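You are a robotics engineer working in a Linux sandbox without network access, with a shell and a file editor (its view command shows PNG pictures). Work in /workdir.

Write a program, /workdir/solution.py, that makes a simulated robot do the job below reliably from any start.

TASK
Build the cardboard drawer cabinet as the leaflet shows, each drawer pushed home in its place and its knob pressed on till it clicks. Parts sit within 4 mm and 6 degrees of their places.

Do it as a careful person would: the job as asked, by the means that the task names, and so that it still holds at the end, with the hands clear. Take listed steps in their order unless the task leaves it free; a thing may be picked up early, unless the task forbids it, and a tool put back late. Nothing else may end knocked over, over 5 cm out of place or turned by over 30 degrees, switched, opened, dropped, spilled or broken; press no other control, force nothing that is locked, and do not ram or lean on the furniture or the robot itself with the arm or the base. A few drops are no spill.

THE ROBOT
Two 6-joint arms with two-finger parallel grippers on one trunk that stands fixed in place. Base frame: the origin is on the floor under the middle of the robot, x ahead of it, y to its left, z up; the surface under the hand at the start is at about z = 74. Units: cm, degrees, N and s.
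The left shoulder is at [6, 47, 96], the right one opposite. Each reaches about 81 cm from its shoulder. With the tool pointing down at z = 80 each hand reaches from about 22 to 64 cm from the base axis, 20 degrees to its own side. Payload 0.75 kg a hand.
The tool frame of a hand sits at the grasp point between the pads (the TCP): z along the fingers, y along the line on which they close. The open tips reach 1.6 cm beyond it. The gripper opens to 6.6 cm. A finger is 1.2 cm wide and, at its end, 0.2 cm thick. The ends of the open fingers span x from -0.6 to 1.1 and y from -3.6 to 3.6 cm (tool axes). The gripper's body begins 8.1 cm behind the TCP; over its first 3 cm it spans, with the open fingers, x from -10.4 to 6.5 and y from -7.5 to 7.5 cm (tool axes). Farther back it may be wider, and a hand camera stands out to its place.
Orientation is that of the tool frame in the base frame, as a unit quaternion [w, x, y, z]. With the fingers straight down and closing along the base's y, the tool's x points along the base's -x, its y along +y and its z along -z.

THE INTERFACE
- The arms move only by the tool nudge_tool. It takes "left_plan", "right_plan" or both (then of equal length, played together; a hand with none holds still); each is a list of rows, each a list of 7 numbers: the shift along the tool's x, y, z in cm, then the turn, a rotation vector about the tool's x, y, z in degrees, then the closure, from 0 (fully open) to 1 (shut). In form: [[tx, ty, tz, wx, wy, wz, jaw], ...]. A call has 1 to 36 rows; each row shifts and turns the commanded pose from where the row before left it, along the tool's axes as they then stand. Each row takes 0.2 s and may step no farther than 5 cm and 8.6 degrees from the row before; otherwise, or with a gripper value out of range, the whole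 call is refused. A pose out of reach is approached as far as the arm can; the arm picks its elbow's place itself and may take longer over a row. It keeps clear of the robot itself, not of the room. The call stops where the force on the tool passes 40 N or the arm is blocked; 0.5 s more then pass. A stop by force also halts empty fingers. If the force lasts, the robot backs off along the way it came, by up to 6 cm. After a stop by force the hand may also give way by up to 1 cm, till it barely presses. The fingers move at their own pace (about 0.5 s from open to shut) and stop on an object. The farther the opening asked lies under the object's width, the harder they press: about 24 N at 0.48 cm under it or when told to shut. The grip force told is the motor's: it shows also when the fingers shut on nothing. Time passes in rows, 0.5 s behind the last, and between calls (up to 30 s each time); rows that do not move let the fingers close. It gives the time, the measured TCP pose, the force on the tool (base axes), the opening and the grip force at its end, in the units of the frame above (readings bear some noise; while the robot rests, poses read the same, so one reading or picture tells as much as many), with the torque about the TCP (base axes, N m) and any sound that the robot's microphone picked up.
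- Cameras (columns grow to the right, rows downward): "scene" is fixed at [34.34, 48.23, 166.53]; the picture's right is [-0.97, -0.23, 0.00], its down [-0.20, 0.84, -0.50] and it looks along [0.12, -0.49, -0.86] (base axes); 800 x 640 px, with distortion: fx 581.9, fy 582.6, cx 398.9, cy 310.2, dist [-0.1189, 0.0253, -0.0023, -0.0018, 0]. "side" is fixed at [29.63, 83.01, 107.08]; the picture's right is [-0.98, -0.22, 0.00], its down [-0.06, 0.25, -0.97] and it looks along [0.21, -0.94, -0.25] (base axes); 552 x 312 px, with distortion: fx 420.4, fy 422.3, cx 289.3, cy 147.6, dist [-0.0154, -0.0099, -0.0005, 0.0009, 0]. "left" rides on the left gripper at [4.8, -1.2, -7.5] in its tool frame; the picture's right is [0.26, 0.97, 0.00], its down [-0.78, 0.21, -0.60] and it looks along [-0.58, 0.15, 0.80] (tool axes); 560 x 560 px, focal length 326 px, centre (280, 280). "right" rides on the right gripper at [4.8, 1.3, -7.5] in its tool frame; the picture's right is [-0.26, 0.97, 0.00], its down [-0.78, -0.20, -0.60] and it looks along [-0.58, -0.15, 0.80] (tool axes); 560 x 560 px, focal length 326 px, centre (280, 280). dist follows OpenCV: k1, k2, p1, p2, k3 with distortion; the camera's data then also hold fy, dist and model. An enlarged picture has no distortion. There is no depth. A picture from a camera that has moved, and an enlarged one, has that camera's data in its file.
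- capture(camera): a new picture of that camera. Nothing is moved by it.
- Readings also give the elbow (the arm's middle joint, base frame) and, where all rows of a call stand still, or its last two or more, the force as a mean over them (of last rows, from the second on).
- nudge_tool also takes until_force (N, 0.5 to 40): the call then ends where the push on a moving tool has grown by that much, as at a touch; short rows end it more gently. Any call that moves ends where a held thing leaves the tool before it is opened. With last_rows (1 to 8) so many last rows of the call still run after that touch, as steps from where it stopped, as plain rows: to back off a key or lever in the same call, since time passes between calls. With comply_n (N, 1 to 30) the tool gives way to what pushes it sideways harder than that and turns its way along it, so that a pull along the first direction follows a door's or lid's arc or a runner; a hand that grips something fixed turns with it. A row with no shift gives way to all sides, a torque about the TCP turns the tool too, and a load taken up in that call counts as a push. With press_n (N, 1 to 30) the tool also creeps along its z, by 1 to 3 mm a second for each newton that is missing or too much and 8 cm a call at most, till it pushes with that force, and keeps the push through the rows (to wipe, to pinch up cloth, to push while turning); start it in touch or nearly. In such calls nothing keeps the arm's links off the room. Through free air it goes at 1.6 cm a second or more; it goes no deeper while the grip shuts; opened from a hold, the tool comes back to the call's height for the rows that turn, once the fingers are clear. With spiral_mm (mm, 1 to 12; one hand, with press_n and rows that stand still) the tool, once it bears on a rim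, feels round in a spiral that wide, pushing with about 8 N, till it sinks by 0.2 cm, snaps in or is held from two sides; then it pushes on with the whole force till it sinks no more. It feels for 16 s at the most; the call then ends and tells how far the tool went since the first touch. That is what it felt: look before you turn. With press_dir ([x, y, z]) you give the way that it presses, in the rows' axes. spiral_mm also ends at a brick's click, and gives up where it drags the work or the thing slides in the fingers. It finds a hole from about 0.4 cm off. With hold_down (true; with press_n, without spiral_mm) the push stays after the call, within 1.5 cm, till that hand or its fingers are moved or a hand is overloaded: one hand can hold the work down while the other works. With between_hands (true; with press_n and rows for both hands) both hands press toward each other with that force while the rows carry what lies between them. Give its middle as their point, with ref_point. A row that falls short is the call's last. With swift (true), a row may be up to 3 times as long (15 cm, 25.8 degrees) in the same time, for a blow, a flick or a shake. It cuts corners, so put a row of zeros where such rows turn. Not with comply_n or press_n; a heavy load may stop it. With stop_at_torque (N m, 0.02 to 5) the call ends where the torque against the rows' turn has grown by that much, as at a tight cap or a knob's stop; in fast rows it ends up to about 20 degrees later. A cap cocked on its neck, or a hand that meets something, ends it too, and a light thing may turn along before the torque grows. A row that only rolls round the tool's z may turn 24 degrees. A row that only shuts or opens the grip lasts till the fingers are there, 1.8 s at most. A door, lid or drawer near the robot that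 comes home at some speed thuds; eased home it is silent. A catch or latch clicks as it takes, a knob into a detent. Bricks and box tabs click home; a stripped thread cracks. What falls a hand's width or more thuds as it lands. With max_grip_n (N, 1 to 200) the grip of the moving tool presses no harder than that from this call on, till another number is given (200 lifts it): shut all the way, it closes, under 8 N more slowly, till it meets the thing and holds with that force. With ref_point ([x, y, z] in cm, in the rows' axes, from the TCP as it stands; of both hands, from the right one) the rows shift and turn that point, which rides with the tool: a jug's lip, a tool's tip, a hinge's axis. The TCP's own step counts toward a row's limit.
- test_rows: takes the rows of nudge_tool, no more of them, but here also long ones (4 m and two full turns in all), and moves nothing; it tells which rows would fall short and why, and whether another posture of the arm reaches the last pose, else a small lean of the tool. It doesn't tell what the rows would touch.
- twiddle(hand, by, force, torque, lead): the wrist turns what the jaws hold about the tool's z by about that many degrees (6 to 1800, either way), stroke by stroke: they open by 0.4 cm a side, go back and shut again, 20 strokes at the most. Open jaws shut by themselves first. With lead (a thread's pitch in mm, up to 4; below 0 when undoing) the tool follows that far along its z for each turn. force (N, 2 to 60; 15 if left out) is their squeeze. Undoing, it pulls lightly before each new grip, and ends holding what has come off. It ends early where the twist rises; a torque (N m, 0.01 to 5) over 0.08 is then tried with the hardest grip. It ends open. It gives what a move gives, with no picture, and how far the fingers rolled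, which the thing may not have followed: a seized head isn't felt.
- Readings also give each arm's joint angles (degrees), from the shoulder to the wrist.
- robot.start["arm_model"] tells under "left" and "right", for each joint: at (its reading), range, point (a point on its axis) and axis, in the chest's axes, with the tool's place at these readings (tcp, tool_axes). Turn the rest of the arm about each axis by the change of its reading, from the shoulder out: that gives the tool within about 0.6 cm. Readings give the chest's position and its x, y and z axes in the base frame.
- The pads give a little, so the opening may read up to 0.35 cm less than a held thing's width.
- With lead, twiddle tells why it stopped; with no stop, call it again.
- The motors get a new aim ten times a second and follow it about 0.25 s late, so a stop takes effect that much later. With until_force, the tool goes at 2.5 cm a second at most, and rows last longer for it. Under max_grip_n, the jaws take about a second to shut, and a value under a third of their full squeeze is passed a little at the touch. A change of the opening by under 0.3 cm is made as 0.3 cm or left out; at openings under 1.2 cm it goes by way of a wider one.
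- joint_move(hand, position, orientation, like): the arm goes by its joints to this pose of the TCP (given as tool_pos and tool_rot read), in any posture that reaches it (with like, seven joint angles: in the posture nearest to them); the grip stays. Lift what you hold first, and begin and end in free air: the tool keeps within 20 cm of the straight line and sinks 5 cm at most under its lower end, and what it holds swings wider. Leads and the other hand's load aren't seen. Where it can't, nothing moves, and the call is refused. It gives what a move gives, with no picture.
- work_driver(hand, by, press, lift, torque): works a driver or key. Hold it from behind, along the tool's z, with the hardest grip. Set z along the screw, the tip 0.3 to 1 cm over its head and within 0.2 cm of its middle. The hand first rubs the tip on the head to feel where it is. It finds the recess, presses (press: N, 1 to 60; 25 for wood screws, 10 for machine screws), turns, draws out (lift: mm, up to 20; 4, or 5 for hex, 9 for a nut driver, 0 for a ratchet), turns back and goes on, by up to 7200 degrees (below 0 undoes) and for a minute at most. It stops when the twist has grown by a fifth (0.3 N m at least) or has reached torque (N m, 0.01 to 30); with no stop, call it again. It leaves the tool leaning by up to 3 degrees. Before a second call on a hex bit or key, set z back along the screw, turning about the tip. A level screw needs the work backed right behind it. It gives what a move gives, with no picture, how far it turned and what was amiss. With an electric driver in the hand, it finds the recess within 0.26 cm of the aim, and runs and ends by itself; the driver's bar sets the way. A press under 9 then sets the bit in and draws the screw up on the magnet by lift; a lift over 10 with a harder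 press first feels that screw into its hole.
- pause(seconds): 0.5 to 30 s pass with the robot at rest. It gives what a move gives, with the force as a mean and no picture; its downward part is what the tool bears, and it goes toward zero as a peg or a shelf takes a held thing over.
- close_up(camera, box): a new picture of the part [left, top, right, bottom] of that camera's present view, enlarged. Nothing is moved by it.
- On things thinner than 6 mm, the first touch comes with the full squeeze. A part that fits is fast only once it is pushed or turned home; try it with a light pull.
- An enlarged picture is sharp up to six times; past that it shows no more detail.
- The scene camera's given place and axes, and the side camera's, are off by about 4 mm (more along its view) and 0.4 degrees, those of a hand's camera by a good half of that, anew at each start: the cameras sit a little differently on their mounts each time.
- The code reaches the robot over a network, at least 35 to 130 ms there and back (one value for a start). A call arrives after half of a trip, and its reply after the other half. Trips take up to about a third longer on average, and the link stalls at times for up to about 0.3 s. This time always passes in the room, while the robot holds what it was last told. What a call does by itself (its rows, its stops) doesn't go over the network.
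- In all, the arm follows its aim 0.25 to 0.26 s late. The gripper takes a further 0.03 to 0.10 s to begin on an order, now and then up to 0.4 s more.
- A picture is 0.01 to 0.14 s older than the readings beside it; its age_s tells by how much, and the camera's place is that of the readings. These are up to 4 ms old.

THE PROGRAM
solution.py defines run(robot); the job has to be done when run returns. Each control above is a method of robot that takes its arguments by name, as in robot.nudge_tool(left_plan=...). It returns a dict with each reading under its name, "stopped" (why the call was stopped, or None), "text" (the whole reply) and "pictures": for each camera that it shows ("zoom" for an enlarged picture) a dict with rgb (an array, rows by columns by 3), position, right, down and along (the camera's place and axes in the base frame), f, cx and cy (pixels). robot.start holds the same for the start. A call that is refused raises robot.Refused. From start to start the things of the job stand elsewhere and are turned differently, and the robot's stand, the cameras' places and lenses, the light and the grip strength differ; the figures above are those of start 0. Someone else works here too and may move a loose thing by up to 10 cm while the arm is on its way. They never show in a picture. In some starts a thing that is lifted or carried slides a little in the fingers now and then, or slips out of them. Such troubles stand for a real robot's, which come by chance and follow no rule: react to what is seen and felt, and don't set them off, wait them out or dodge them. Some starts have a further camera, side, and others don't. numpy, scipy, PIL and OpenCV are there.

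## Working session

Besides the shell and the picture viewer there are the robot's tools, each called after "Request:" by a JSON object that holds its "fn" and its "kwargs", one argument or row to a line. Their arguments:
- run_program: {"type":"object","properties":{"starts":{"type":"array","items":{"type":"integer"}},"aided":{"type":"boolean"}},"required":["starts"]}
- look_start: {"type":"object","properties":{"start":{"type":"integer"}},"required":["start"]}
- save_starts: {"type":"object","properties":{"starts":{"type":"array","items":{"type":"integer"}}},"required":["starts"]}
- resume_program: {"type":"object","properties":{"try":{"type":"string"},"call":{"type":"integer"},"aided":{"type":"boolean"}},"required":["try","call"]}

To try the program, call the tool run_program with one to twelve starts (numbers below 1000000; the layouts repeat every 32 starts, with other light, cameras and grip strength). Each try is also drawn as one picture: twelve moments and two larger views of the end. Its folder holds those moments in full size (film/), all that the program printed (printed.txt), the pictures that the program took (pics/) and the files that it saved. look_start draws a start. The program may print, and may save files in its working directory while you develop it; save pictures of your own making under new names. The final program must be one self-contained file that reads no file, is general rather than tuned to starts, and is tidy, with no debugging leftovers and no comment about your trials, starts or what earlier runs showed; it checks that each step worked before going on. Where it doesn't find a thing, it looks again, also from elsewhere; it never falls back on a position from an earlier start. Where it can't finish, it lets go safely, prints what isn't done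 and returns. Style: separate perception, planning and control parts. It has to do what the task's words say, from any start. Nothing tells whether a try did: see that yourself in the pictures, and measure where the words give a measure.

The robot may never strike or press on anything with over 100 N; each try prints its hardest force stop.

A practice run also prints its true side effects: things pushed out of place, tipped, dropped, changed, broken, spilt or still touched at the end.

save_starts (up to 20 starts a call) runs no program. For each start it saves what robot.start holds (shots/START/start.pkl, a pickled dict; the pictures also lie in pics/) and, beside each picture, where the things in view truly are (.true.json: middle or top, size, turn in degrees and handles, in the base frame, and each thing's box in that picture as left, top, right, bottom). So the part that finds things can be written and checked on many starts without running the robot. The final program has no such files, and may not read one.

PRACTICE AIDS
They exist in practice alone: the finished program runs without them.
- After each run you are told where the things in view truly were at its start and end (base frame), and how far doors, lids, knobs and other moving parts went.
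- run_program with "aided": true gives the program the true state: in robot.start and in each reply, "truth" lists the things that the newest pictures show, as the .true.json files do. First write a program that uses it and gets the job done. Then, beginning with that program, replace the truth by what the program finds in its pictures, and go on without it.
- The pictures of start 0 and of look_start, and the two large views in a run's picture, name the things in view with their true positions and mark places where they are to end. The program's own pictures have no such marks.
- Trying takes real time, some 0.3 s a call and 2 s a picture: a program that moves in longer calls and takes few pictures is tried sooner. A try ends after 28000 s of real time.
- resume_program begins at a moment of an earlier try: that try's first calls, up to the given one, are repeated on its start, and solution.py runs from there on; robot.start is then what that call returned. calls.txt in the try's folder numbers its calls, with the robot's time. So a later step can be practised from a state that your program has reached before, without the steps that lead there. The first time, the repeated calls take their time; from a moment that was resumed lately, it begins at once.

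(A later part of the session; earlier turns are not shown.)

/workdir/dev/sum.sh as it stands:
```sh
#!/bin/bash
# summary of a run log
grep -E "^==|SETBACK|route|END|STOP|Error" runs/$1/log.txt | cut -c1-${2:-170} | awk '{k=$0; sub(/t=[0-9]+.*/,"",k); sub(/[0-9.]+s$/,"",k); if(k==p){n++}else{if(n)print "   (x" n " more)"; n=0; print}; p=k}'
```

Request:
{"fn": "run_program", "kwargs": {
  "starts": [1,5,7,16,22,28,29,30,2,4,6,8],
  "aided": true
}}

```text
start 1: the program ran to its end; ended at 2520 s after 1780 calls; force stops 0; side effects: none; picture: runs/032_start1/film.png
truly, at the start (base frame, cm): cabinet plinth middle [55.0, -10.6, 75.7], turned 85.0 degrees; cabinet wall middle [50.3, 30.8, 77.4], turned -93.0 degrees; cabinet wall middle [50.1, 26.9, 77.4], turned -93.0 degrees; cabinet wall middle [49.9, 23.0, 77.4], turned -93.0 degrees; cabinet wall middle [49.7, 19.1, 77.4], turned -93.0 degrees; cabinet wall middle [49.5, 15.2, 77.4], turned -93.0 degrees; cabinet wall middle [49.3, 11.3, 77.4], turned -93.0 degrees; cabinet wall middle [49.0, 7.4, 77.4], turned -93.0 degrees; cabinet back middle [59.6, 18.5, 80.5], turned -93.0 degrees; cabinet deck middle [56.1, -41.4, 75.8], turned -93.0 degrees; cabinet roof middle [36.5, 19.8, 76.3], turned -93.0 degrees; wide blue drawer middle [45.7, -46.9, 79.1], turned -93.0 degrees; wide green drawer middle [46.4, -34.9, 79.1], turned -93.0 degrees; narrow red drawer middle [38.1, -40.5, 79.1], turned -93.0 degrees; narrow yellow drawer middle [37.6, -49.7, 79.1], turned -93.0 degrees; narrow white drawer middle [33.2, -25.6, 79.1], turned -131.0 degrees
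truly, at the end (base frame, cm): cabinet plinth middle [50.8, -8.5, 75.7], turned -91.0 degrees; cabinet wall middle [50.2, -18.1, 85.0], turned -91.0 degrees; cabinet wall middle [50.3, -11.7, 85.0], turned -91.0 degrees; cabinet wall middle [50.4, -5.3, 85.0], turned -91.0 degrees; cabinet wall middle [50.6, 1.1, 85.0], turned -91.0 degrees; cabinet wall middle [50.1, -18.1, 78.8], turned 89.0 degrees; cabinet wall middle [50.3, -8.5, 78.8], turned 89.0 degrees; cabinet wall middle [50.4, 1.1, 78.8], turned -91.0 degrees; cabinet back middle [55.3, -8.6, 81.9], turned -91.0 degrees; cabinet deck middle [50.1, -8.4, 82.1], turned -91.0 degrees; cabinet roof middle [50.8, -8.5, 88.8], turned -91.0 degrees; wide blue drawer middle [49.7, -3.6, 78.6], turned -91.0 degrees; wide green drawer middle [49.5, -13.2, 78.6], turned -91.0 degrees; narrow red drawer middle [49.8, -2.1, 84.8], turned -91.0 degrees; narrow yellow drawer middle [49.7, -8.4, 84.8], turned -91.0 degrees; narrow white drawer middle [49.6, -15.0, 84.8], turned -91.0 degrees
Could not fit the upper wall 2 this time: the wall does not lie as it seemed to
Could not fit the yellow drawer this time: the yellow drawer racks the cabinet
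Could not straighten the cabinet this time: there is nowhere to put the yellow drawer
Could not straighten the cabinet this time: there is nowhere to put the yellow drawer
Could not straighten the cabinet this time: there is nowhere to put the yellow drawer
Could not straighten the cabinet this time: there is nowhere to put the yellow drawer
Could not straighten the cabinet this time: there is nowhere to put the yellow drawer
Could not straighten the cabinet this time: there is nowhere to put the yellow drawer
Could not fit the yellow drawer this time: the yellow drawer does not go in as it is held
Could not fit the yellow drawer this time: the yellow drawer racks the cabinet
The cabinet is built.

start 5: the program ran to its end; ended at 803 s after 531 calls; force stops 0; side effects: none; picture: runs/032_start5/film.png
truly, at the start (base frame, cm): cabinet plinth middle [52.5, -10.8, 75.7], turned 99.0 degrees; cabinet wall middle [48.8, 31.9, 77.4], turned -90.0 degrees; cabinet wall middle [48.8, 28.0, 77.4], turned -90.0 degrees; cabinet wall middle [48.8, 24.1, 77.4], turned -90.0 degrees; cabinet wall middle [48.8, 20.2, 77.4], turned -90.0 degrees; cabinet wall middle [48.8, 16.3, 77.4], turned -90.0 degrees; cabinet wall middle [48.8, 12.4, 77.4], turned -90.0 degrees; cabinet wall middle [48.8, 8.5, 77.4], turned -90.0 degrees; cabinet back middle [58.8, 20.2, 80.5], turned -90.0 degrees; cabinet deck middle [57.8, -46.6, 75.8], turned 98.0 degrees; cabinet roof middle [33.7, 18.0, 76.3], turned 90.0 degrees; wide blue drawer middle [45.8, -45.8, 79.1], turned -90.0 degrees; wide green drawer middle [45.8, -33.8, 79.1], turned -90.0 degrees; narrow red drawer middle [37.8, -39.8, 79.1], turned -90.0 degrees; narrow yellow drawer middle [37.7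, -56.0, 78.8], turned 170.0 degrees; narrow white drawer middle [36.5, -23.1, 78.9], turned 169.0 degrees
truly, at the end (base frame, cm): cabinet plinth middle [48.1, -5.0, 75.7], turned -90.0 degrees; cabinet wall middle [47.5, -8.2, 85.0], turned -89.0 degrees; cabinet wall middle [47.5, -1.8, 85.0], turned -90.0 degrees; cabinet wall middle [48.8, 24.2, 77.4], turned -90.0 degrees; cabinet wall middle [47.5, 4.5, 85.0], turned -90.0 degrees; cabinet wall middle [47.6, -14.6, 78.8], turned 90.0 degrees; cabinet wall middle [47.6, -5.0, 78.8], turned -90.0 degrees; cabinet wall middle [47.5, 4.6, 78.8], turned -90.0 degrees; cabinet back middle [52.6, -5.0, 81.9], turned -90.0 degrees; cabinet deck middle [47.3, -5.0, 82.1], turned -90.0 degrees; cabinet roof middle [33.8, 18.1, 76.3], turned 90.0 degrees; wide blue drawer middle [44.9, -45.7, 79.1], turned -89.0 degrees; wide green drawer middle [44.9, -33.7, 79.1], turned -89.0 degrees; narrow red drawer middle [36.9, -39.8, 79.1], turned -89.0 degrees; narrow yellow drawer middle [37.1, -56.2, 78.8], turned 176.0 degrees; narrow white drawer middle [36.1, -23.0, 78.9], turned 162.0 degrees
Could not fit the upper wall 2 this time: the right hand shut to 0.0 cm on the wall
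Could not fit the upper wall 2 this time: the right hand shut to 0.0 cm on the wall
Could not fit the upper wall 4 this time: there is no way to move the wall
Could not fit the upper wall 4 this time: the right hand shut to 0.0 cm on the wall
Could not fit the upper wall 4 this time: the right hand shut to 5.9 cm on the wall
Could not fit the upper wall 4 this time: the right hand shut to 1.7 cm on the wall
Could not fit the upper wall 4 this time: the right hand shut to 0.0 cm on the wall
Could not fit the upper wall 4 this time: the knob is nowhere to be seen

start 7: the program ran to its end; ended at 2054 s after 1483 calls; force stops 0; side effects: none; picture: runs/032_start7/film.png
truly, at the start (base frame, cm): cabinet plinth middle [50.3, -9.9, 75.7], turned -29.0 degrees; cabinet wall middle [48.3, 30.5, 77.4], turned -89.0 degrees; cabinet wall middle [48.3, 26.6, 77.4], turned -89.0 degrees; cabinet wall middle [48.4, 22.7, 77.4], turned -89.0 degrees; cabinet wall middle [48.5, 18.8, 77.4], turned -89.0 degrees; cabinet wall middle [48.5, 14.9, 77.4], turned -89.0 degrees; cabinet wall middle [48.6, 11.0, 77.4], turned -89.0 degrees; cabinet wall middle [48.7, 7.1, 77.4], turned -89.0 degrees; cabinet back middle [58.5, 19.0, 80.5], turned -89.0 degrees; cabinet deck middle [55.8, -33.7, 75.8], turned 92.0 degrees; cabinet roof middle [35.3, 18.6, 76.3], turned -89.0 degrees; wide blue drawer middle [44.1, -45.0, 79.1], turned -91.0 degrees; wide green drawer middle [44.2, -33.0, 79.1], turned -91.0 degrees; narrow red drawer middle [36.1, -38.9, 79.1], turned -91.0 degrees; narrow yellow drawer middle [35.9, -52.9, 79.1], turned 137.0 degrees; narrow white drawer middle [36.3, -29.7, 79.1], turned -91.0 degrees
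truly, at the end (base frame, cm): cabinet plinth middle [50.1, -6.6, 75.7], turned -77.0 degrees; cabinet wall middle [51.9, -16.1, 85.0], turned -77.0 degrees; cabinet wall middle [50.5, -9.9, 85.0], turned -77.0 degrees; cabinet wall middle [49.1, -3.6, 85.0], turned -77.0 degrees; cabinet wall middle [47.7, 2.6, 85.0], turned -77.0 degrees; cabinet wall middle [51.7, -16.1, 78.8], turned 103.0 degrees; cabinet wall middle [49.6, -6.7, 78.8], turned -77.0 degrees; cabinet wall middle [47.5, 2.7, 78.8], turned -77.0 degrees; cabinet back middle [54.5, -5.5, 81.9], turned -77.0 degrees; cabinet deck middle [49.5, -6.8, 82.1], turned -77.0 degrees; cabinet roof middle [50.1, -6.7, 88.8], turned -77.0 degrees; wide blue drawer middle [47.9, -2.2, 78.6], turned -78.0 degrees; wide green drawer middle [50.1, -11.5, 78.6], turned -77.0 degrees; narrow red drawer middle [47.6, -0.8, 84.8], turned -77.0 degrees; narrow yellow drawer middle [49.0, -6.8, 84.8], turned -77.0 degrees; narrow white drawer middle [50.4, -13.2, 84.8], turned -77.0 degrees
Could not fit the upper wall 3 this time: the wall does not lie as it seemed to
Could not fit the roof this time: the roof has slipped out of the left hand
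Could not fit the blue knob this time: the knob does not go in as it is held
Could not fit the green knob this time: the knob does not go in
The cabinet is built.

start 16: the program ran to its end; ended at 2252 s after 1657 calls; force stops 0; side effects: none; picture: runs/032_start16/film.png
truly, at the start (base frame, cm): cabinet plinth middle [51.9, -4.4, 75.7], turned 161.0 degrees; cabinet wall middle [48.8, 36.9, 77.4], turned -90.0 degrees; cabinet wall middle [48.8, 33.0, 77.4], turned -90.0 degrees; cabinet wall middle [48.8, 29.1, 77.4], turned -90.0 degrees; cabinet wall middle [48.8, 25.2, 77.4], turned -90.0 degrees; cabinet wall middle [48.8, 21.3, 77.4], turned -90.0 degrees; cabinet wall middle [48.8, 17.4, 77.4], turned -90.0 degrees; cabinet wall middle [48.8, 13.5, 77.4], turned -90.0 degrees; cabinet back middle [58.8, 25.2, 80.5], turned -90.0 degrees; cabinet deck middle [56.0, -30.1, 75.8], turned 83.0 degrees; cabinet roof middle [35.7, 25.2, 76.3], turned -90.0 degrees; wide blue drawer middle [45.8, -40.8, 79.1], turned -90.0 degrees; wide green drawer middle [45.8, -28.8, 79.1], turned -90.0 degrees; narrow red drawer middle [36.4, -33.4, 79.1], turned -104.0 degrees; narrow yellow drawer middle [37.8, -44.0, 79.1], turned -90.0 degrees; narrow white drawer middle [39.8, -12.8, 76.5], turned -90.0 degrees
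truly, at the end (base frame, cm): cabinet plinth middle [51.1, -2.4, 75.7], turned -93.0 degrees; cabinet wall middle [50.3, -12.0, 85.0], turned -93.0 degrees; cabinet wall middle [50.6, -5.6, 85.0], turned -93.0 degrees; cabinet wall middle [50.9, 0.8, 85.0], turned -93.0 degrees; cabinet wall middle [51.2, 7.2, 85.0], turned -93.0 degrees; cabinet wall middle [50.1, -12.0, 78.8], turned -93.0 degrees; cabinet wall middle [50.5, -2.4, 78.8], turned -93.0 degrees; cabinet wall middle [51.0, 7.2, 78.8], turned -93.0 degrees; cabinet back middle [55.7, -2.6, 81.9], turned -93.0 degrees; cabinet deck middle [50.5, -2.4, 82.1], turned -93.0 degrees; cabinet roof middle [51.2, -2.4, 88.8], turned -93.0 degrees; wide blue drawer middle [50.2, 2.5, 78.6], turned -92.0 degrees; wide green drawer middle [49.7, -7.2, 78.6], turned -93.0 degrees; narrow red drawer middle [50.4, 4.1, 84.8], turned -93.0 degrees; narrow yellow drawer middle [49.9, -2.5, 84.8], turned -93.0 degrees; narrow white drawer middle [49.6, -8.8, 84.8], turned -93.0 degrees
Could not fit the deck this time: the deck does not lie as it seemed to
Could not fit the roof this time: the roof does not go in
Could not fit the roof this time: the left arm finds no way out
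The cabinet is built.

start 22: the program ran to its end; ended at 1998 s after 1479 calls; force stops 0; side effects: none; picture: runs/032_start22/film.png
truly, at the start (base frame, cm): cabinet plinth middle [54.1, -4.1, 75.7], turned -176.0 degrees; cabinet wall middle [48.6, 30.6, 77.4], turned -88.0 degrees; cabinet wall middle [48.8, 26.7, 77.4], turned -88.0 degrees; cabinet wall middle [48.9, 22.8, 77.4], turned -88.0 degrees; cabinet wall middle [49.1, 18.9, 77.4], turned -88.0 degrees; cabinet wall middle [49.2, 15.0, 77.4], turned -88.0 degrees; cabinet wall middle [49.4, 11.1, 77.4], turned -88.0 degrees; cabinet wall middle [49.6, 7.2, 77.4], turned -88.0 degrees; cabinet back middle [59.1, 19.3, 80.5], turned -88.0 degrees; cabinet deck middle [55.9, -48.6, 75.8], turned 87.0 degrees; cabinet roof middle [35.9, 18.3, 76.3], turned -88.0 degrees; wide blue drawer middle [45.8, -45.8, 79.1], turned -90.0 degrees; wide green drawer middle [45.8, -33.8, 79.1], turned -90.0 degrees; narrow red drawer middle [37.8, -39.8, 79.1], turned -90.0 degrees; narrow yellow drawer middle [35.4, -52.1, 79.1], turned 68.0 degrees; narrow white drawer middle [42.0, -24.1, 78.9], turned -5.0 degrees
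truly, at the end (base frame, cm): cabinet plinth middle [50.0, -8.5, 75.7], turned -92.0 degrees; cabinet wall middle [49.4, -18.1, 85.0], turned -92.0 degrees; cabinet wall middle [49.6, -11.7, 85.0], turned -92.0 degrees; cabinet wall middle [49.8, -5.3, 85.0], turned -92.0 degrees; cabinet wall middle [50.0, 1.1, 85.0], turned -92.0 degrees; cabinet wall middle [49.2, -18.1, 78.8], turned 88.0 degrees; cabinet wall middle [49.6, -8.5, 78.8], turned 88.0 degrees; cabinet wall middle [49.9, 1.1, 78.8], turned -92.0 degrees; cabinet back middle [54.6, -8.5, 81.9], turned -92.0 degrees; cabinet deck middle [49.4, -8.5, 82.1], turned -92.0 degrees; cabinet roof middle [50.0, -8.4, 88.8], turned -92.0 degrees; wide blue drawer middle [49.0, -3.7, 78.6], turned -91.0 degrees; wide green drawer middle [48.7, -13.3, 78.6], turned -91.0 degrees; narrow red drawer middle [49.0, -2.2, 84.8], turned -92.0 degrees; narrow yellow drawer middle [48.8, -8.6, 84.8], turned -92.0 degrees; narrow white drawer middle [48.6, -15.0, 84.8], turned -92.0 degrees
The cabinet is built.

start 28: the program ran to its end; ended at 3052 s after 2029 calls; force stops 0; side effects: none; picture: runs/032_start28/film.png
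truly, at the start (base frame, cm): cabinet plinth middle [50.4, -9.2, 75.7], turned 129.0 degrees; cabinet wall middle [48.8, 31.9, 77.4], turned -90.0 degrees; cabinet wall middle [48.8, 28.0, 77.4], turned -90.0 degrees; cabinet wall middle [48.8, 24.1, 77.4], turned -90.0 degrees; cabinet wall middle [48.8, 20.2, 77.4], turned -90.0 degrees; cabinet wall middle [48.8, 16.3, 77.4], turned -90.0 degrees; cabinet wall middle [48.8, 12.4, 77.4], turned -90.0 degrees; cabinet wall middle [48.8, 8.5, 77.4], turned -90.0 degrees; cabinet back middle [58.8, 20.2, 80.5], turned -90.0 degrees; cabinet deck middle [58.3, -35.8, 75.8], turned 109.0 degrees; cabinet roof middle [35.7, 20.2, 76.3], turned -90.0 degrees; wide blue drawer middle [45.8, -45.8, 79.1], turned -90.0 degrees; wide green drawer middle [45.8, -33.8, 79.1], turned -90.0 degrees; narrow red drawer middle [37.8, -39.8, 79.1], turned -90.0 degrees; narrow yellow drawer middle [37.8, -49.0, 79.1], turned -90.0 degrees; narrow white drawer middle [37.8, -30.6, 79.1], turned -90.0 degrees
truly, at the end (base frame, cm): cabinet plinth middle [48.4, -5.1, 75.7], turned -88.0 degrees; cabinet wall middle [48.4, -14.8, 85.0], turned -88.0 degrees; cabinet wall middle [48.2, -8.4, 85.0], turned -88.0 degrees; cabinet wall middle [48.0, -2.0, 85.0], turned -88.0 degrees; cabinet wall middle [47.8, 4.4, 85.0], turned -88.0 degrees; cabinet wall middle [48.2, -14.7, 78.8], turned 92.0 degrees; cabinet wall middle [47.9, -5.1, 78.8], turned -88.0 degrees; cabinet wall middle [47.6, 4.5, 78.8], turned -88.0 degrees; cabinet back middle [53.0, -5.0, 81.9], turned -88.0 degrees; cabinet deck middle [47.8, -5.1, 82.1], turned -88.0 degrees; cabinet roof middle [48.5, -5.2, 88.8], turned -88.0 degrees; wide blue drawer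 middle [47.1, -0.3, 78.6], turned -88.0 degrees; wide green drawer middle [47.3, -10.0, 78.6], turned -89.0 degrees; narrow red drawer middle [47.2, 1.1, 84.8], turned -88.0 degrees; narrow yellow drawer middle [47.3, -5.3, 84.8], turned -88.0 degrees; narrow white drawer middle [47.6, -11.6, 84.8], turned -88.0 degrees
Could not set out the plinth this time: the plinth has slipped out of the right hand
Could not set out the plinth this time: the plinth does not lie as it seemed to
Could not fit the red drawer this time: the red drawer does not go in as it is held
Could not fit the red drawer this time: the red drawer racks the cabinet
Could not fit the white drawer this time: the white drawer racks the cabinet
The cabinet is built.

start 29: the program ran to its end; ended at 802 s after 552 calls; force stops 0; side effects: none; picture: runs/032_start29/film.png
truly, at the start (base frame, cm): cabinet plinth middle [54.3, -9.9, 75.7], turned 150.0 degrees; cabinet wall middle [47.4, 30.9, 77.4], turned -83.0 degrees; cabinet wall middle [47.8, 27.0, 77.4], turned -83.0 degrees; cabinet wall middle [48.3, 23.2, 77.4], turned -83.0 degrees; cabinet wall middle [48.7, 19.3, 77.4], turned -83.0 degrees; cabinet wall middle [49.2, 15.4, 77.4], turned -83.0 degrees; cabinet wall middle [49.6, 11.5, 77.4], turned -83.0 degrees; cabinet wall middle [50.1, 7.7, 77.4], turned -83.0 degrees; cabinet back middle [58.7, 20.4, 80.5], turned -83.0 degrees; cabinet deck middle [56.0, -32.8, 75.8], turned -89.0 degrees; cabinet roof middle [35.7, 17.8, 76.3], turned -83.0 degrees; wide blue drawer middle [42.0, -49.5, 79.1], turned -173.0 degrees; wide green drawer middle [45.1, -33.8, 79.1], turned -91.0 degrees; narrow red drawer middle [36.9, -39.6, 79.1], turned -91.0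 degrees; narrow yellow drawer middle [52.6, -49.4, 79.1], turned -159.0 degrees; narrow white drawer middle [36.3, -23.0, 79.0], turned -55.0 degrees
truly, at the end (base frame, cm): cabinet plinth middle [50.0, -8.0, 75.7], turned -90.0 degrees; cabinet wall middle [49.3, -8.6, 81.6], turned 92.0 degrees; cabinet wall middle [49.1, -8.4, 81.0], turned -88.0 degrees; cabinet wall middle [48.9, -0.1, 84.7], turned -86.0 degrees; cabinet wall middle [48.3, 6.1, 86.0], turned -86.0 degrees; cabinet wall middle [49.4, -14.4, 77.5], turned 0.0 degrees; cabinet wall middle [49.3, -5.2, 77.5], turned 0.0 degrees; cabinet wall middle [49.7, 1.9, 78.8], turned -90.0 degrees; cabinet back middle [54.5, -8.0, 81.9], turned -90.0 degrees; cabinet deck middle [48.7, -2.4, 81.2], turned -86.0 degrees; cabinet roof middle [35.5, 18.4, 76.3], turned -82.0 degrees; wide blue drawer middle [42.0, -49.5, 79.1], turned -173.0 degrees; wide green drawer middle [45.1, -33.8, 79.1], turned -91.0 degrees; narrow red drawer middle [36.9, -39.6, 79.1], turned -91.0 degrees; narrow yellow drawer middle [52.6, -49.4, 79.1], turned -159.0 degrees; narrow white drawer middle [36.3, -23.0, 79.0], turned -55.0 degrees
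Could not fit the upper wall 3 this time: the upper wall 3 does not sit in its place
Could not fit the upper wall 3 this time: the right hand shut to 0.0 cm on the wall
Could not fit the upper wall 3 this time: the wall does not lie as it seemed to
Could not fit the upper wall 3 this time: the wall does not lie as it seemed to
Could not fit the upper wall 3 this time: the right hand shut to 0.0 cm on the wall
Could not fit the upper wall 3 this time: the upper wall 3 does not sit in its place

start 30: the program ran to its end; ended at 1788 s after 1328 calls; force stops 0; side effects: none; picture: runs/032_start30/film.png
truly, at the start (base frame, cm): cabinet plinth middle [51.4, -4.9, 75.7], turned -42.0 degrees; cabinet wall middle [53.3, 35.9, 77.4], turned -90.0 degrees; cabinet wall middle [53.3, 32.0, 77.4], turned -90.0 degrees; cabinet wall middle [53.4, 28.1, 77.4], turned -90.0 degrees; cabinet wall middle [53.4, 24.2, 77.4], turned -90.0 degrees; cabinet wall middle [53.4, 20.3, 77.4], turned -90.0 degrees; cabinet wall middle [53.4, 16.4, 77.4], turned -90.0 degrees; cabinet wall middle [53.5, 12.5, 77.4], turned -90.0 degrees; cabinet back middle [63.4, 24.3, 80.5], turned -90.0 degrees; cabinet deck middle [65.6, -33.1, 75.8], turned 2.0 degrees; cabinet roof middle [40.2, 24.1, 76.3], turned -90.0 degrees; wide blue drawer middle [50.8, -40.8, 79.1], turned -90.0 degrees; wide green drawer middle [50.8, -28.8, 79.1], turned -90.0 degrees; narrow red drawer middle [42.8, -34.8, 79.1], turned -90.0 degrees; narrow yellow drawer middle [42.7, -45.9, 79.1], turned -120.0 degrees; narrow white drawer middle [42.8, -25.6, 79.1], turned -90.0 degrees
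truly, at the end (base frame, cm): cabinet plinth middle [48.3, -2.8, 75.7], turned -97.0 degrees; cabinet wall middle [46.7, -12.3, 85.0], turned -97.0 degrees; cabinet wall middle [47.5, -5.9, 85.0], turned -97.0 degrees; cabinet wall middle [48.3, 0.5, 85.0], turned -97.0 degrees; cabinet wall middle [49.1, 6.8, 85.0], turned -97.0 degrees; cabinet wall middle [46.5, -12.2, 78.8], turned 83.0 degrees; cabinet wall middle [47.8, -2.7, 78.8], turned -98.0 degrees; cabinet wall middle [49.0, 6.8, 78.8], turned -97.0 degrees; cabinet back middle [52.8, -3.3, 81.9], turned -97.0 degrees; cabinet deck middle [47.7, -2.7, 82.1], turned -97.0 degrees; cabinet roof middle [48.2, -2.8, 88.8], turned -97.0 degrees; wide blue drawer middle [47.8, 2.1, 78.6], turned -97.0 degrees; wide green drawer middle [46.6, -7.4, 78.6], turned -97.0 degrees; narrow red drawer middle [47.9, 3.7, 84.8], turned -97.0 degrees; narrow yellow drawer middle [47.1, -2.6, 84.8], turned -97.0 degrees; narrow white drawer middle [46.3, -9.0, 84.8], turned -97.0 degrees
Could not fit the red drawer this time: the right hand shut to 0.0 cm on the red drawer
Could not fit the red drawer this time: the red drawer does not lie as it seemed to
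Could not fit the white drawer this time: the white drawer racks the cabinet
The cabinet is built.

start 2: the program ran to its end; ended at 2056 s after 1485 calls; force stops 0; side effects: none; picture: runs/032_start2/film.png
truly, at the start (base frame, cm): cabinet plinth middle [56.4, -2.8, 75.7], turned 150.0 degrees; cabinet wall middle [53.3, 36.2, 77.4], turned -89.0 degrees; cabinet wall middle [53.4, 32.3, 77.4], turned -89.0 degrees; cabinet wall middle [53.4, 28.4, 77.4], turned -89.0 degrees; cabinet wall middle [53.5, 24.5, 77.4], turned -89.0 degrees; cabinet wall middle [53.5, 20.6, 77.4], turned -89.0 degrees; cabinet wall middle [53.6, 16.7, 77.4], turned -89.0 degrees; cabinet wall middle [53.7, 12.8, 77.4], turned -89.0 degrees; cabinet back middle [63.5, 24.7, 80.5], turned -89.0 degrees; cabinet deck middle [64.3, -42.5, 75.8], turned 103.0 degrees; cabinet roof middle [40.3, 24.3, 76.3], turned -89.0 degrees; wide blue drawer middle [50.9, -41.0, 79.1], turned -91.0 degrees; wide green drawer middle [51.0, -29.0, 79.1], turned -91.0 degrees; narrow red drawer middle [42.6, -39.3, 79.1], turned 175.0 degrees; narrow yellow drawer middle [43.6, -47.5, 79.1], turned 11.0 degrees; narrow white drawer middle [43.5, -18.1, 78.9], turned -153.0 degrees
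truly, at the end (base frame, cm): cabinet plinth middle [49.5, -1.2, 75.7], turned -84.0 degrees; cabinet wall middle [50.2, -10.9, 85.0], turned -83.0 degrees; cabinet wall middle [49.6, -4.5, 85.0], turned -83.0 degrees; cabinet wall middle [48.9, 1.9, 85.0], turned -83.0 degrees; cabinet wall middle [48.1, 8.3, 85.0], turned -83.0 degrees; cabinet wall middle [50.1, -10.8, 78.8], turned 96.0 degrees; cabinet wall middle [49.2, -1.3, 78.8], turned -84.0 degrees; cabinet wall middle [48.1, 8.2, 78.8], turned -84.0 degrees; cabinet back middle [54.0, -0.7, 81.9], turned -84.0 degrees; cabinet deck middle [48.9, -1.3, 82.1], turned -84.0 degrees; cabinet roof middle [49.6, -1.2, 88.8], turned -83.0 degrees; wide blue drawer middle [47.9, 3.3, 78.6], turned -84.0 degrees; wide green drawer middle [48.9, -6.2, 78.6], turned -84.0 degrees; narrow red drawer middle [47.6, 4.9, 84.8], turned -84.0 degrees; narrow yellow drawer middle [48.4, -1.4, 84.8], turned -83.0 degrees; narrow white drawer middle [49.2, -7.9, 84.8], turned -84.0 degrees
The cabinet is built.

start 4: the program ran to its end; ended at 1175 s after 529 calls; force stops 0; side effects: none; picture: runs/032_start4/film.png
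truly, at the start (base frame, cm): cabinet plinth middle [52.6, -8.1, 75.7], turned 156.0 degrees; cabinet wall middle [46.6, 31.6, 77.4], turned -91.0 degrees; cabinet wall middle [46.5, 27.7, 77.4], turned -91.0 degrees; cabinet wall middle [46.5, 23.8, 77.4], turned -91.0 degrees; cabinet wall middle [46.4, 19.9, 77.4], turned -91.0 degrees; cabinet wall middle [46.3, 16.0, 77.4], turned -91.0 degrees; cabinet wall middle [46.3, 12.1, 77.4], turned -91.0 degrees; cabinet wall middle [46.2, 8.2, 77.4], turned -91.0 degrees; cabinet back middle [56.4, 19.7, 80.5], turned -91.0 degrees; cabinet deck middle [60.9, -46.5, 75.8], turned -122.0 degrees; cabinet roof middle [33.3, 20.1, 76.3], turned -91.0 degrees; wide blue drawer middle [45.8, -45.8, 79.1], turned -90.0 degrees; wide green drawer middle [45.8, -33.8, 79.1], turned -90.0 degrees; narrow red drawer middle [37.8, -39.8, 79.1], turned -90.0 degrees; narrow yellow drawer middle [44.3, -55.9, 78.9], turned -107.0 degrees; narrow white drawer middle [32.6, -32.4, 79.1], turned 4.0 degrees
truly, at the end (base frame, cm): cabinet plinth middle [50.0, -7.8, 75.7], turned -91.0 degrees; cabinet wall middle [46.7, 31.4, 77.4], turned -91.0 degrees; cabinet wall middle [46.6, 27.5, 77.4], turned -91.0 degrees; cabinet wall middle [46.6, 23.6, 77.4], turned -91.0 degrees; cabinet wall middle [46.5, 19.7, 77.4], turned -91.0 degrees; cabinet wall middle [49.4, -17.4, 78.8], turned -91.0 degrees; cabinet wall middle [49.5, -7.8, 78.8], turned 89.0 degrees; cabinet wall middle [49.7, 1.7, 78.8], turned -91.0 degrees; cabinet back middle [54.5, -7.9, 81.9], turned -90.0 degrees; cabinet deck middle [25.8, -38.0, 75.5], turned -38.0 degrees; cabinet roof middle [33.4, 19.9, 76.3], turned -91.0 degrees; wide blue drawer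 middle [45.8, -45.8, 79.1], turned -90.0 degrees; wide green drawer middle [45.8, -33.8, 79.1], turned -90.0 degrees; narrow red drawer middle [38.6, -37.7, 79.1], turned -108.0 degrees; narrow yellow drawer middle [44.3, -55.9, 78.9], turned -107.0 degrees; narrow white drawer middle [32.7, -32.3, 79.1], turned 3.0 degrees
Could not fit the deck this time: the deck has slipped out of the right hand
Could not fit the deck this time: the deck is nowhere to be seen
Could not fit the deck this time: the knob is nowhere to be seen
Could not fit the deck this time: the deck is nowhere to be seen
Could not fit the deck this time: the deck is nowhere to be seen
Could not fit the deck this time: the deck is nowhere to be seen

start 6: the program ran to its end; ended at 667 s after 450 calls; force stops 0; side effects: none; picture: runs/032_start6/film.png
truly, at the start (base frame, cm): cabinet plinth middle [59.8, -3.3, 75.7], turned -93.0 degrees; cabinet wall middle [53.2, 35.8, 77.4], turned -89.0 degrees; cabinet wall middle [53.3, 31.9, 77.4], turned -89.0 degrees; cabinet wall middle [53.4, 28.0, 77.4], turned -89.0 degrees; cabinet wall middle [53.4, 24.1, 77.4], turned -89.0 degrees; cabinet wall middle [53.5, 20.2, 77.4], turned -89.0 degrees; cabinet wall middle [53.6, 16.3, 77.4], turned -89.0 degrees; cabinet wall middle [53.7, 12.4, 77.4], turned -89.0 degrees; cabinet back middle [63.4, 24.3, 80.5], turned -89.0 degrees; cabinet deck middle [61.8, -41.3, 75.8], turned 87.0 degrees; cabinet roof middle [40.3, 23.9, 76.3], turned -89.0 degrees; wide blue drawer middle [48.9, -42.5, 79.1], turned -89.0 degrees; wide green drawer middle [48.6, -30.5, 79.1], turned -89.0 degrees; narrow red drawer middle [40.8, -36.6, 79.1], turned -89.0 degrees; narrow yellow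 drawer middle [40.9, -45.8, 79.1], turned -89.0 degrees; narrow white drawer middle [40.6, -27.4, 79.1], turned -89.0 degrees
truly, at the end (base frame, cm): cabinet plinth middle [48.0, -2.3, 75.7], turned -90.0 degrees; cabinet wall middle [47.5, -5.5, 85.0], turned -90.0 degrees; cabinet wall middle [47.7, 0.8, 85.0], turned 90.0 degrees; cabinet wall middle [47.7, 7.2, 85.0], turned -90.0 degrees; cabinet wall middle [47.5, -11.9, 78.8], turned 90.0 degrees; cabinet wall middle [41.5, 10.9, 75.4], turned -89.0 degrees; cabinet wall middle [47.7, -2.3, 78.8], turned -90.0 degrees; cabinet wall middle [47.6, 7.2, 78.8], turned -90.0 degrees; cabinet back middle [52.5, -2.4, 81.9], turned -90.0 degrees; cabinet deck middle [47.3, -2.3, 82.1], turned -90.0 degrees; cabinet roof middle [40.3, 23.8, 76.3], turned -89.0 degrees; wide blue drawer middle [48.9, -42.5, 79.1], turned -89.0 degrees; wide green drawer middle [48.6, -30.5, 79.1], turned -89.0 degrees; narrow red drawer middle [40.8, -36.6, 79.1], turned -89.0 degrees; narrow yellow drawer middle [40.9, -45.8, 79.1], turned -89.0 degrees; narrow white drawer middle [40.6, -27.4, 79.1], turned -89.0 degrees
Could not fit the lower wall 3 this time: the wall has slipped out of the left hand
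Could not fit the lower wall 3 this time: the left hand shut to 0.0 cm on the wall
Could not fit the lower wall 3 this time: the wall does not lie as it seemed to
Could not fit the lower wall 3 this time: the left hand shut to 0.0 cm on the wall
Could not fit the upper wall 4 this time: there is no way to move the wall
Could not fit the upper wall 4 this time: there is no way to move the wall
Could not fit the upper wall 4 this time: there is no way to move the wall
Could not fit the upper wall 4 this time: there is no way to move the wall
Could not fit the upper wall 4 this time: there is no way to move the wall
Could not fit the upper wall 4 this time: there is no way to move the wall

start 8: the program ran to its end; ended at 1940 s after 1379 calls; force stops 0; side effects: none; picture: runs/032_start8/film.png
truly, at the start (base frame, cm): cabinet plinth middle [53.3, -3.1, 75.7], turned 39.0 degrees; cabinet wall middle [53.7, 36.0, 77.4], turned -89.0 degrees; cabinet wall middle [53.7, 32.1, 77.4], turned -89.0 degrees; cabinet wall middle [53.7, 28.2, 77.4], turned -89.0 degrees; cabinet wall middle [53.8, 24.3, 77.4], turned -89.0 degrees; cabinet wall middle [53.8, 20.4, 77.4], turned -89.0 degrees; cabinet wall middle [53.9, 16.5, 77.4], turned -89.0 degrees; cabinet wall middle [53.9, 12.6, 77.4], turned -89.0 degrees; cabinet back middle [63.8, 24.4, 80.5], turned -89.0 degrees; cabinet deck middle [61.0, -34.7, 75.8], turned -87.0 degrees; cabinet roof middle [40.1, 31.1, 76.3], turned -98.0 degrees; wide blue drawer middle [51.1, -41.2, 79.1], turned -87.0 degrees; wide green drawer middle [50.6, -29.2, 79.1], turned -87.0 degrees; narrow red drawer middle [42.9, -35.5, 79.1], turned -87.0 degrees; narrow yellow drawer middle [43.3, -44.7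, 79.1], turned -87.0 degrees; narrow white drawer middle [36.5, -27.5, 79.1], turned 35.0 degrees
truly, at the end (base frame, cm): cabinet plinth middle [48.7, -3.0, 75.7], turned -90.0 degrees; cabinet wall middle [48.3, -12.5, 85.0], turned -90.0 degrees; cabinet wall middle [48.3, -6.1, 85.0], turned -90.0 degrees; cabinet wall middle [48.3, 0.3, 85.0], turned -90.0 degrees; cabinet wall middle [48.3, 6.7, 85.0], turned -90.0 degrees; cabinet wall middle [48.2, -12.6, 78.8], turned 90.0 degrees; cabinet wall middle [48.2, -3.0, 78.8], turned -90.0 degrees; cabinet wall middle [48.3, 6.6, 78.8], turned -90.0 degrees; cabinet back middle [53.2, -3.0, 81.9], turned -90.0 degrees; cabinet deck middle [48.1, -3.0, 82.1], turned -90.0 degrees; cabinet roof middle [48.7, -2.8, 88.8], turned -90.0 degrees; wide blue drawer middle [47.6, 1.9, 78.6], turned -90.0 degrees; wide green drawer middle [47.5, -7.8, 78.6], turned -91.0 degrees; narrow red drawer middle [47.6, 3.4, 84.8], turned -90.0 degrees; narrow yellow drawer middle [47.6, -3.0, 84.8], turned -91.0 degrees; narrow white drawer middle [47.5, -9.3, 84.8], turned -90.0 degrees
Could not fit the white drawer this time: the white drawer does not go in as it is held
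Could not fit the blue knob this time: the knob does not go in as it is held
Could not fit the green knob this time: the knob does not go in as it is held
The cabinet is built.
```

```bash
cd /workdir; dev/sum.sh 032_start5 170 | sed -n '/upper wall 2/,$p' | head -60; grep -n "found\|hunt\|find_rack" runs/032_start5/log.txt | tail -22
```

```text
== upper wall 2 t=451 call=323 real=1133
  route pick r w0.60 tilt15 c0.1 | fit r w0.60 tilt15 c0.3 0.2s
   (x1 more)
!! SETBACK the right hand shut to 0.0 cm on the wall t=467 call=333
== upper wall 2 t=467 call=333 real=1151
  route pick r w0.60 tilt17 c0.5 | fit r w0.60 tilt15 c0.7 0.2s
   (x1 more)
!! SETBACK the right hand shut to 0.0 cm on the wall t=480 call=344
== upper wall 2 t=480 call=344 real=1167
  route NONE 0.2s
  route pick l w0.60 tilt29 c0.7 | fit l w0.60 tilt30 c0.4 0.3s
   (x1 more)
  route fit l w0.60 tilt30 c0.4 0.3s
== upper wall 3 t=534 call=390 real=1271
  route NONE 0.2s
  route pick l w0.60 tilt61 c1.8F | fit l w0.60 tilt60 c2.6 0.2s
  route fit l w0.60 tilt60 c2.8 0.2s
== upper wall 4 t=576 call=431 real=1368
  route NONE 0.2s
!! SETBACK there is no way to move the wall t=576 call=431
== upper wall 4 t=576 call=431 real=1368
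  route pick r w0.60 tilt6 c0.0 | fit r w0.60 tilt0 c0.0 0.3s
!! SETBACK the right hand shut to 0.0 cm on the wall t=605 call=444
== upper wall 4 t=605 call=444 real=1410
  route pick r w5.60 tilt8 c2.2 | hand over r w5.60 tilt46 c0.2,l w0.60 tilt90 c0.2F[36.  6. 93.] | hand over l w0.60 tilt45 c0.1,r w0.60 tilt45 c0.1[36. -6. 93.] | fit r
!! SETBACK the right hand shut to 5.9 cm on the wall t=632 call=457
== upper wall 4 t=632 call=457 real=1463
  route pick r w5.60 tilt5 c2.8 | hand over r w5.60 tilt90 c0.1F,l w0.60 tilt14 c0.1[36.  6. 93.] | hand over l w0.60 tilt102 c0.2F,r w0.60 tilt45 c0.2[36. -6. 93.] | fit
!! SETBACK the right hand shut to 1.7 cm on the wall t=648 call=468
== upper wall 4 t=648 call=468 real=1490
  route pick r w5.60 tilt8 c2.3 | hand over r w5.60 tilt46 c0.2,l w0.60 tilt90 c0.2F[36.  6. 93.] | hand over l w0.60 tilt45 c0.1,r w0.60 tilt45 c0.1[36. -6. 93.] | fit r
!! SETBACK the right hand shut to 0.0 cm on the wall t=672 call=480
== upper wall 4 t=672 call=480 real=1527
!! SETBACK the knob is nowhere to be seen t=802 call=531
END t=802 calls=531 real=1786
34:  found white drawer [ 36.2 -24.7  78.8] margin 24
37:  found red drawer [ 37.6 -41.6  79. ] margin 23
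40:  found roof [33.5 16.7 76.2] margin 2
43:  found deck [ 57.7 -48.7  75.5] margin 24
46:  found blue drawer [ 45.7 -47.9  78.8] margin 31
48:  found yellow drawer [ 37.5 -57.9  79. ] margin 17
125:  found wall [ 23.6 -22.9  76.9] margin inf
126:  found knob [ 32.8 -32.4  75.7] margin 9
127:  found knob [ 25.5 -46.9  75.1] margin 5
128:  found knob [ 31.4 -52.2  75.5] margin 3
129:  found knob [ 42.8 -27.1  75.2] margin 10
130:  found knob [ 38.9 -29.3  75.7] margin 1
499: find_rack t=359 call=244 real=939
702: hunt wall t=482 call=346 real=1170
713:  found wall [ 33.7 -28.7  74.4] margin inf
917: hunt wall t=581 call=433 real=1376
930:  found wall [ 23.1 -18.   76.7] margin inf
951: hunt wall t=607 call=446 real=1415
958:  found wall [ 32.  -30.1  74.8] margin inf
1026: hunt wall t=651 call=470 real=1496
1041:  found wall [ 30.9 -30.3  74.5] margin inf
1087: hunt knob t=676 call=484 real=1536
```

```bash
cd /workdir; dev/sum.sh 032_start29 170 | sed -n '/upper wall 2/,$p' | head -30; grep -n "TRUTH" runs/032_start29/log.txt | tail -8 | cut -c1-330
```

```text
== upper wall 2 t=506 call=357 real=1327
  route pick l w0.60 tilt47 c1.8 | fit l w0.60 tilt44 c1.7 0.7s
   (x1 more)
  route fit l w0.60 tilt47 c1.7 0.2s
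== upper wall 3 t=547 call=393 real=1409
  route pick l w0.60 tilt12 c0.2 | hand over l w0.60 tilt75 c0.3F,r w0.60 tilt75 c0.3[36. -6. 93.] | fit r w0.60 tilt14 c0.1 0.2s
   (x1 more)
  route hand over l w0.60 tilt73 c0.3F,r w0.60 tilt75 c0.3[36. -6. 93.] | fit r w0.60 tilt14 c0.1 0.2s
  route fit r w0.60 tilt15 c0.1 0.3s
!! SETBACK the upper wall 3 does not sit in its place t=637 call=448
== upper wall 3 t=637 call=448 real=1593
  route pick r w0.60 tilt3 c0.3 | fit r w0.60 tilt0 c0.0 0.7s
   (x1 more)
!! SETBACK the right hand shut to 0.0 cm on the wall t=664 call=465
== upper wall 3 t=664 call=465 real=1626
  route pick r w0.60 tilt28 c0.3 | fit r w0.60 tilt30 c0.4 0.4s
   (x1 more)
!! SETBACK the wall does not lie as it seemed to t=671 call=470
== upper wall 3 t=671 call=470 real=1637
  route pick r w0.60 tilt3 c0.5 | fit r w0.60 tilt0 c0.5 0.4s
   (x1 more)
!! SETBACK the wall does not lie as it seemed to t=681 call=478
== upper wall 3 t=681 call=478 real=1653
  route pick r w0.60 tilt14 c0.3 | fit r w0.60 tilt15 c0.3 0.8s
   (x1 more)
!! SETBACK the right hand shut to 0.0 cm on the wall t=703 call=491
== upper wall 3 t=703 call=491 real=1680
  route NONE 0.2s
  route pick l w0.60 tilt14 c0.1 | hand over l w0.60 tilt90 c0.4F,r w0.60 tilt89 c0.4F[36. -6. 93.] | fit r w0.60 tilt15 c0.1 0.5s
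  route hand over l w0.60 tilt88 c0.4F,r w0.60 tilt89 c0.4F[36. -6. 93.] | fit r w0.60 tilt14 c0.1 0.3s
760:  TRUTH plinth [50.0, -8.0, 75.7] -90.0 wall[-9.6 -0.6 11. ] y0 t0; wall[ 9.6 -0.4  4.8] y0 t180; wall[ 0.  -0.4  4.8] y0 t180; wall[-9.6 -0.4  4.8] y0 t0; back[0.  4.5 7.9] y0 t0; deck[ 0.  -0.9  8.1] y0 t0
858:  TRUTH plinth [50.0, -8.0, 75.7] -90.0 wall[-3.2 -0.6 11. ] y0 t0; wall[-9.6 -0.5 11. ] y0 t0; wall[ 9.6 -0.4  4.8] y0 t180; wall[ 0.  -0.4  4.8] y0 t180; wall[-9.6 -0.4  4.8] y0 t0; back[0.  4.5 7.9] y0 t0; deck[ 0.  -0.9  8.1] y0 t0
1039:  TRUTH plinth [50.0, -8.0, 75.7] -90.0 wall[ 0.4 -0.9  7. ] y2 t115; wall[-7.9 -1.1 10.7] y4 t18; wall[ 6.4 -0.6  3.5] y-90 t90; wall[-2.8 -0.7  3.5] y-90 t90; wall[-9.9 -0.3  4.8] y0 t6; back[0.  4.5 7.9] y0 t0; deck[-5.6 -1.3  7.2] y4 t12
1058:  TRUTH plinth [50.0, -8.0, 75.7] -90.0 wall[ 0.4 -0.9  7. ] y2 t115; wall[-7.9 -1.1 10.7] y4 t18; wall[ 6.4 -0.6  3.5] y-90 t90; wall[-2.8 -0.7  3.5] y-90 t90; wall[-9.9 -0.3  4.8] y0 t6; back[0.  4.5 7.9] y0 t0; deck[-5.6 -1.3  7.2] y4 t12
1072:  TRUTH plinth [50.0, -8.0, 75.7] -90.0 wall[ 0.4 -0.9  7. ] y2 t115; wall[-7.9 -1.1 10.7] y4 t18; wall[ 6.4 -0.6  3.5] y-90 t90; wall[-2.8 -0.7  3.5] y-90 t90; wall[-9.9 -0.3  4.8] y0 t6; back[0.  4.5 7.9] y0 t0; deck[-5.6 -1.3  7.2] y4 t12
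1090:  TRUTH plinth [50.0, -8.0, 75.7] -90.0 wall[ 0.4 -0.9  7. ] y2 t115; wall[-7.9 -1.1 10.7] y4 t18; wall[ 6.4 -0.6  3.5] y-90 t90; wall[-2.8 -0.7  3.5] y-90 t90; wall[-9.9 -0.3  4.8] y0 t6; back[0.  4.5 7.9] y0 t0; deck[-5.6 -1.3  7.2] y4 t12
1110:  TRUTH plinth [50.0, -8.0, 75.7] -90.0 wall[ 0.4 -0.9  7. ] y2 t115; wall[-7.9 -1.1 10.7] y4 t18; wall[ 6.4 -0.6  3.5] y-90 t90; wall[-2.8 -0.7  3.5] y-90 t90; wall[-9.9 -0.3  4.8] y0 t6; back[0.  4.5 7.9] y0 t0; deck[-5.6 -1.3  7.2] y4 t12
1313:  TRUTH plinth [50.0, -8.0, 75.7] -90.0 wall[ 0.6 -0.7  7.6] y2 t115; wall[ 0.4 -0.9  7. ] y2 t115; wall[-7.9 -1.1 10.7] y4 t18; wall[ 6.4 -0.6  3.5] y-90 t90; wall[-2.8 -0.7  3.5] y-90 t90; wall[-9.9 -0.3  4.8] y0 t6; back[0.  4.5 7.9] y0 t0; deck[-5.6 -1.3  7.2] y4 t12
```

```bash
cd /workdir; sed -n 14,31p runs/032_start5/log.txt | cut -c1-120; sed -n 50,125p runs/032_start5/log.txt | grep -n "wall\|visit" | cut -c1-110; sed -n 700,714p runs/032_start5/log.txt | cut -c1-110
```

```text
   #3 scene wall wide s0.86 n103 c0.79 ok [-0.27 -0.17 -0.28] [-0.2 -2.1  0.1]
      surprise 111
  found wall [48.6 18.8 77. ] margin 61
   #2 scene wall wide s0.85 n130 c0.86 ok [-0.48  0.02 -0.26] [-0.2  0.1 -0.1]
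   #3 scene wall wide s0.85 n103 c0.86 ok [ 0.02 -0.   -0.08] [ 0.2  0.1 -0. ]
  found wall [48.6 14.9 77.1] margin 61
   #2 scene wall wide s0.79 n127 c0.91 ok [-0.44  0.02 -0.24] [-0.2  0.2  0.2]
   #3 scene wall wide s0.81 n103 c0.90 ok [ 0.   -0.01 -0.06] [ 0.2 -0.1 -0.3]
  found wall [48.6 11.  77.1] margin 61
   #2 scene wall wide s0.81 n129 c0.94 ok [-0.4   0.03 -0.24] [-0.2  0.2  0.1]
   #3 scene wall wide s0.79 n102 c0.94 ok [ 0.02  0.01 -0.06] [-0.1  0.1 -0.1]
  found wall [48.6  7.1 77.2] margin 61
   #2 scene wall wide s0.85 n125 c0.96 ok [-0.37  0.02 -0.25] [ 0.1 -0.5  0.1]
   #3 scene wall wide s0.91 n106 c0.96 ok [-0.01 -0.05  0.  ] [0.9 0.1 0.5]
  found back [58.6 18.8 80.1] margin 61
   #2 scene back wide s0.72 n269 c0.97 ok [ 0.25  0.15 -0.2 ] [-0.5 -1.5 -0.5]
   #3 scene back wide s0.80 n184 c0.98 ok [ 0.01 -0.08 -0.08] [-0.1 -0.2 -0.1]
  found green drawer [ 45.7 -35.8  78.7] margin 51
7: visit  t=52 call=13 real=200
8:   #9 left wall s0.57 n113 c0.31 ok [-0.52 -0.04  0.01] [ 0.1 -0.2  0.1]
9:   #9 left wall s0.70 n113 c0.80 ok [ 0.23  0.06 -0.06] [0.1 0.7 0.1]
10:   #9 left wall s0.55 n115 c0.23 ok [-0.13 -0.01  0.41] [-0.4  0.1 -0.3]
11:   #9 left wall s0.60 n109 c0.20 ok [-0.07 -0.04  0.4 ] [-1.6  1.2 -1.1]
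15:   #9 left wall s0.88 n126 c0.94 ok [ 0.23  0.09 -0.17] [-0.1 -0.3 -0.1]
16:   #9 left wall s0.67 n111 c0.14 ok [-0.2  -0.2   0.74] [-1.4 -2.4 -0.5]
17:   #9 left wall s0.89 n107 c0.94 ok [ 0.22  0.05 -0.09] [ 0.2  0.1 -0.1]
21: visit  t=55 call=15 real=208
22:   #10 left wall s0.69 n112 c0.60 ok [-0.04 -0.03  0.11] [-0.   0.1 -0.1]
23:   #10 left wall s0.56 n117 c0.27 ok [-0.14 -0.11  0.11] [-0.3 -0.7 -0.2]
24:   #10 left wall s0.66 n119 c0.29 ok [-0.16 -0.03  0.07] [-0.1  0.6  0.1]
25:   #10 left wall s0.70 n120 c0.28 ok [-0.06  0.03  0.01] [-0.1  0.2 -0.3]
28:   #10 left wall s0.68 n134 c0.63 ok [ 0.01  0.02 -0.1 ] [-0.2  0.2 -0.1]
30:   #10 left wall s0.65 n106 c0.70 ok [-0.05  0.02 -0.17] [-0.3 -0.1 -0.1]
31: visit  t=58 call=17 real=214
33:   #11 left wall s0.53 n64 c0.23 NO [ 0.08  0.01 -0.05] [-0.2 -0.  -0.2]
34:   #11 left wall s0.56 n63 c0.30 NO [ 0.22  0.09 -0.03] [-1.3 -1.3 -3.8]
35:   #11 left wall s0.34 n30 c0.32 ok [ 0.15 -0.02 -0.  ] [-0.1 -0.8  0. ]
36:   #11 left wall s0.30 n56 c0.36 NO [ 1.04 -0.08 -0.1 ] [  2.7  -1.9 -11.6]
37:   #11 left wall s0.55 n130 c0.29 ok [-0.1  -0.14  0.04] [ 0.1 -0.2 -0. ]
38:   #11 left wall s0.77 n78 c0.96 ok [-0.09  0.07 -0.02] [ 0.1  0.3 -0.5]
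39:   #11 left wall s0.63 n134 c0.48 ok [ 0.03 -0.02 -0.15] [-0.4 -0.1  0.3]
40:   #11 left wall s0.65 n100 c0.76 ok [-0.05  0.04 -0.04] [0.2 0.3 0. ]
41: visit  t=60 call=19 real=220
43:   #12 left wall s0.60 n97 c0.50 ok [-0.07  0.02  0.  ] [-0.1 -0.1 -0.4]
44:   #12 left wall s0.61 n177 c0.64 ok [-0.09  0.01  0.07] [0.2 0.1 0.3]
45:   #12 left wall s0.92 n120 c0.98 ok [-0.06  0.04 -0.03] [-0.1  0.4  0. ]
46:   #12 left wall s0.47 n135 c0.35 ok [-0.04  0.05  0.07] [-0.1  0.2 -0.4]
47:   #12 left wall s0.54 n150 c0.26 ok [ 1.78 -1.34 -0.38] [-1.8 -3.7  2.4]
48:   #12 left wall s0.49 n75 c0.28 NO [-0.06 -0.    0.03] [0.1 1.1 0.3]
49:   #12 left wall s0.53 n64 c0.26 NO [ 2.89  0.03 -0.3 ] [ 0.3 -5.2  0.5]
54: visit  t=77 call=28 real=250
62: visit  t=80 call=30 real=258
67: visit  t=82 call=32 real=261
71: visit  t=85 call=34 real=266
76:  found wall [ 23.6 -22.9  76.9] margin inf
   #168 right knob s0.74 n32 c0.94 ok [ 0.07  0.07 -0.13] [ 0.6 -0.5  0.2]
   #168 right knob s0.69 n25 c0.90 ok [ 0.08 -0.03 -0.09] [-0.6 -1.2  0.2]
 hunt wall t=482 call=346 real=1170
   #169 scene plinth s0.69 n238 c0.86 ok [ 0.05 -0.03  0.02] [0.2 0.1 0.1]
   #169 scene green drawer s0.77 n383 c0.90 ok [ 0.02 -0.   -0.01] [ 0.  0. -0.]
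   #169 scene white drawer s0.69 n369 c0.76 ok [-0.02  0.08 -0.09] [ 1.  -0.4 -0.1]
      surprise 31
   #169 scene white drawer s0.73 n369 c0.77 ok [ 0.03 -0.12 -0.19] [ 1.4 -0.6 -0. ]
   #169 scene red drawer s0.87 n258 c0.83 ok [-0.  0.  0.] [ 0.  -0.   0.3]
   #169 scene blue drawer s0.90 n49 c0.95 ok [-0.01  0.01 -0.01] [ 0.2 -0.1  0. ]
   #169 scene knob s0.88 n41 c0.78 ok [0.03 0.04 0.11] [ 0.1 -0.6 -0.8]
   #169 scene knob s0.71 n78 c0.82 ok [-0.12  0.02 -0.15] [ 0.  -0.8  1.2]
   #169 scene knob s0.78 n37 c0.85 ok [-0.37  0.39  0.01] [ 0.3  1.2 -2.1]
  found wall [ 33.7 -28.7  74.4] margin inf
   #169 scene wall wide s0.65 n144 c0.41 ok [ 0.01 -0.02  0.05] [-0.   0.1  0. ]
```

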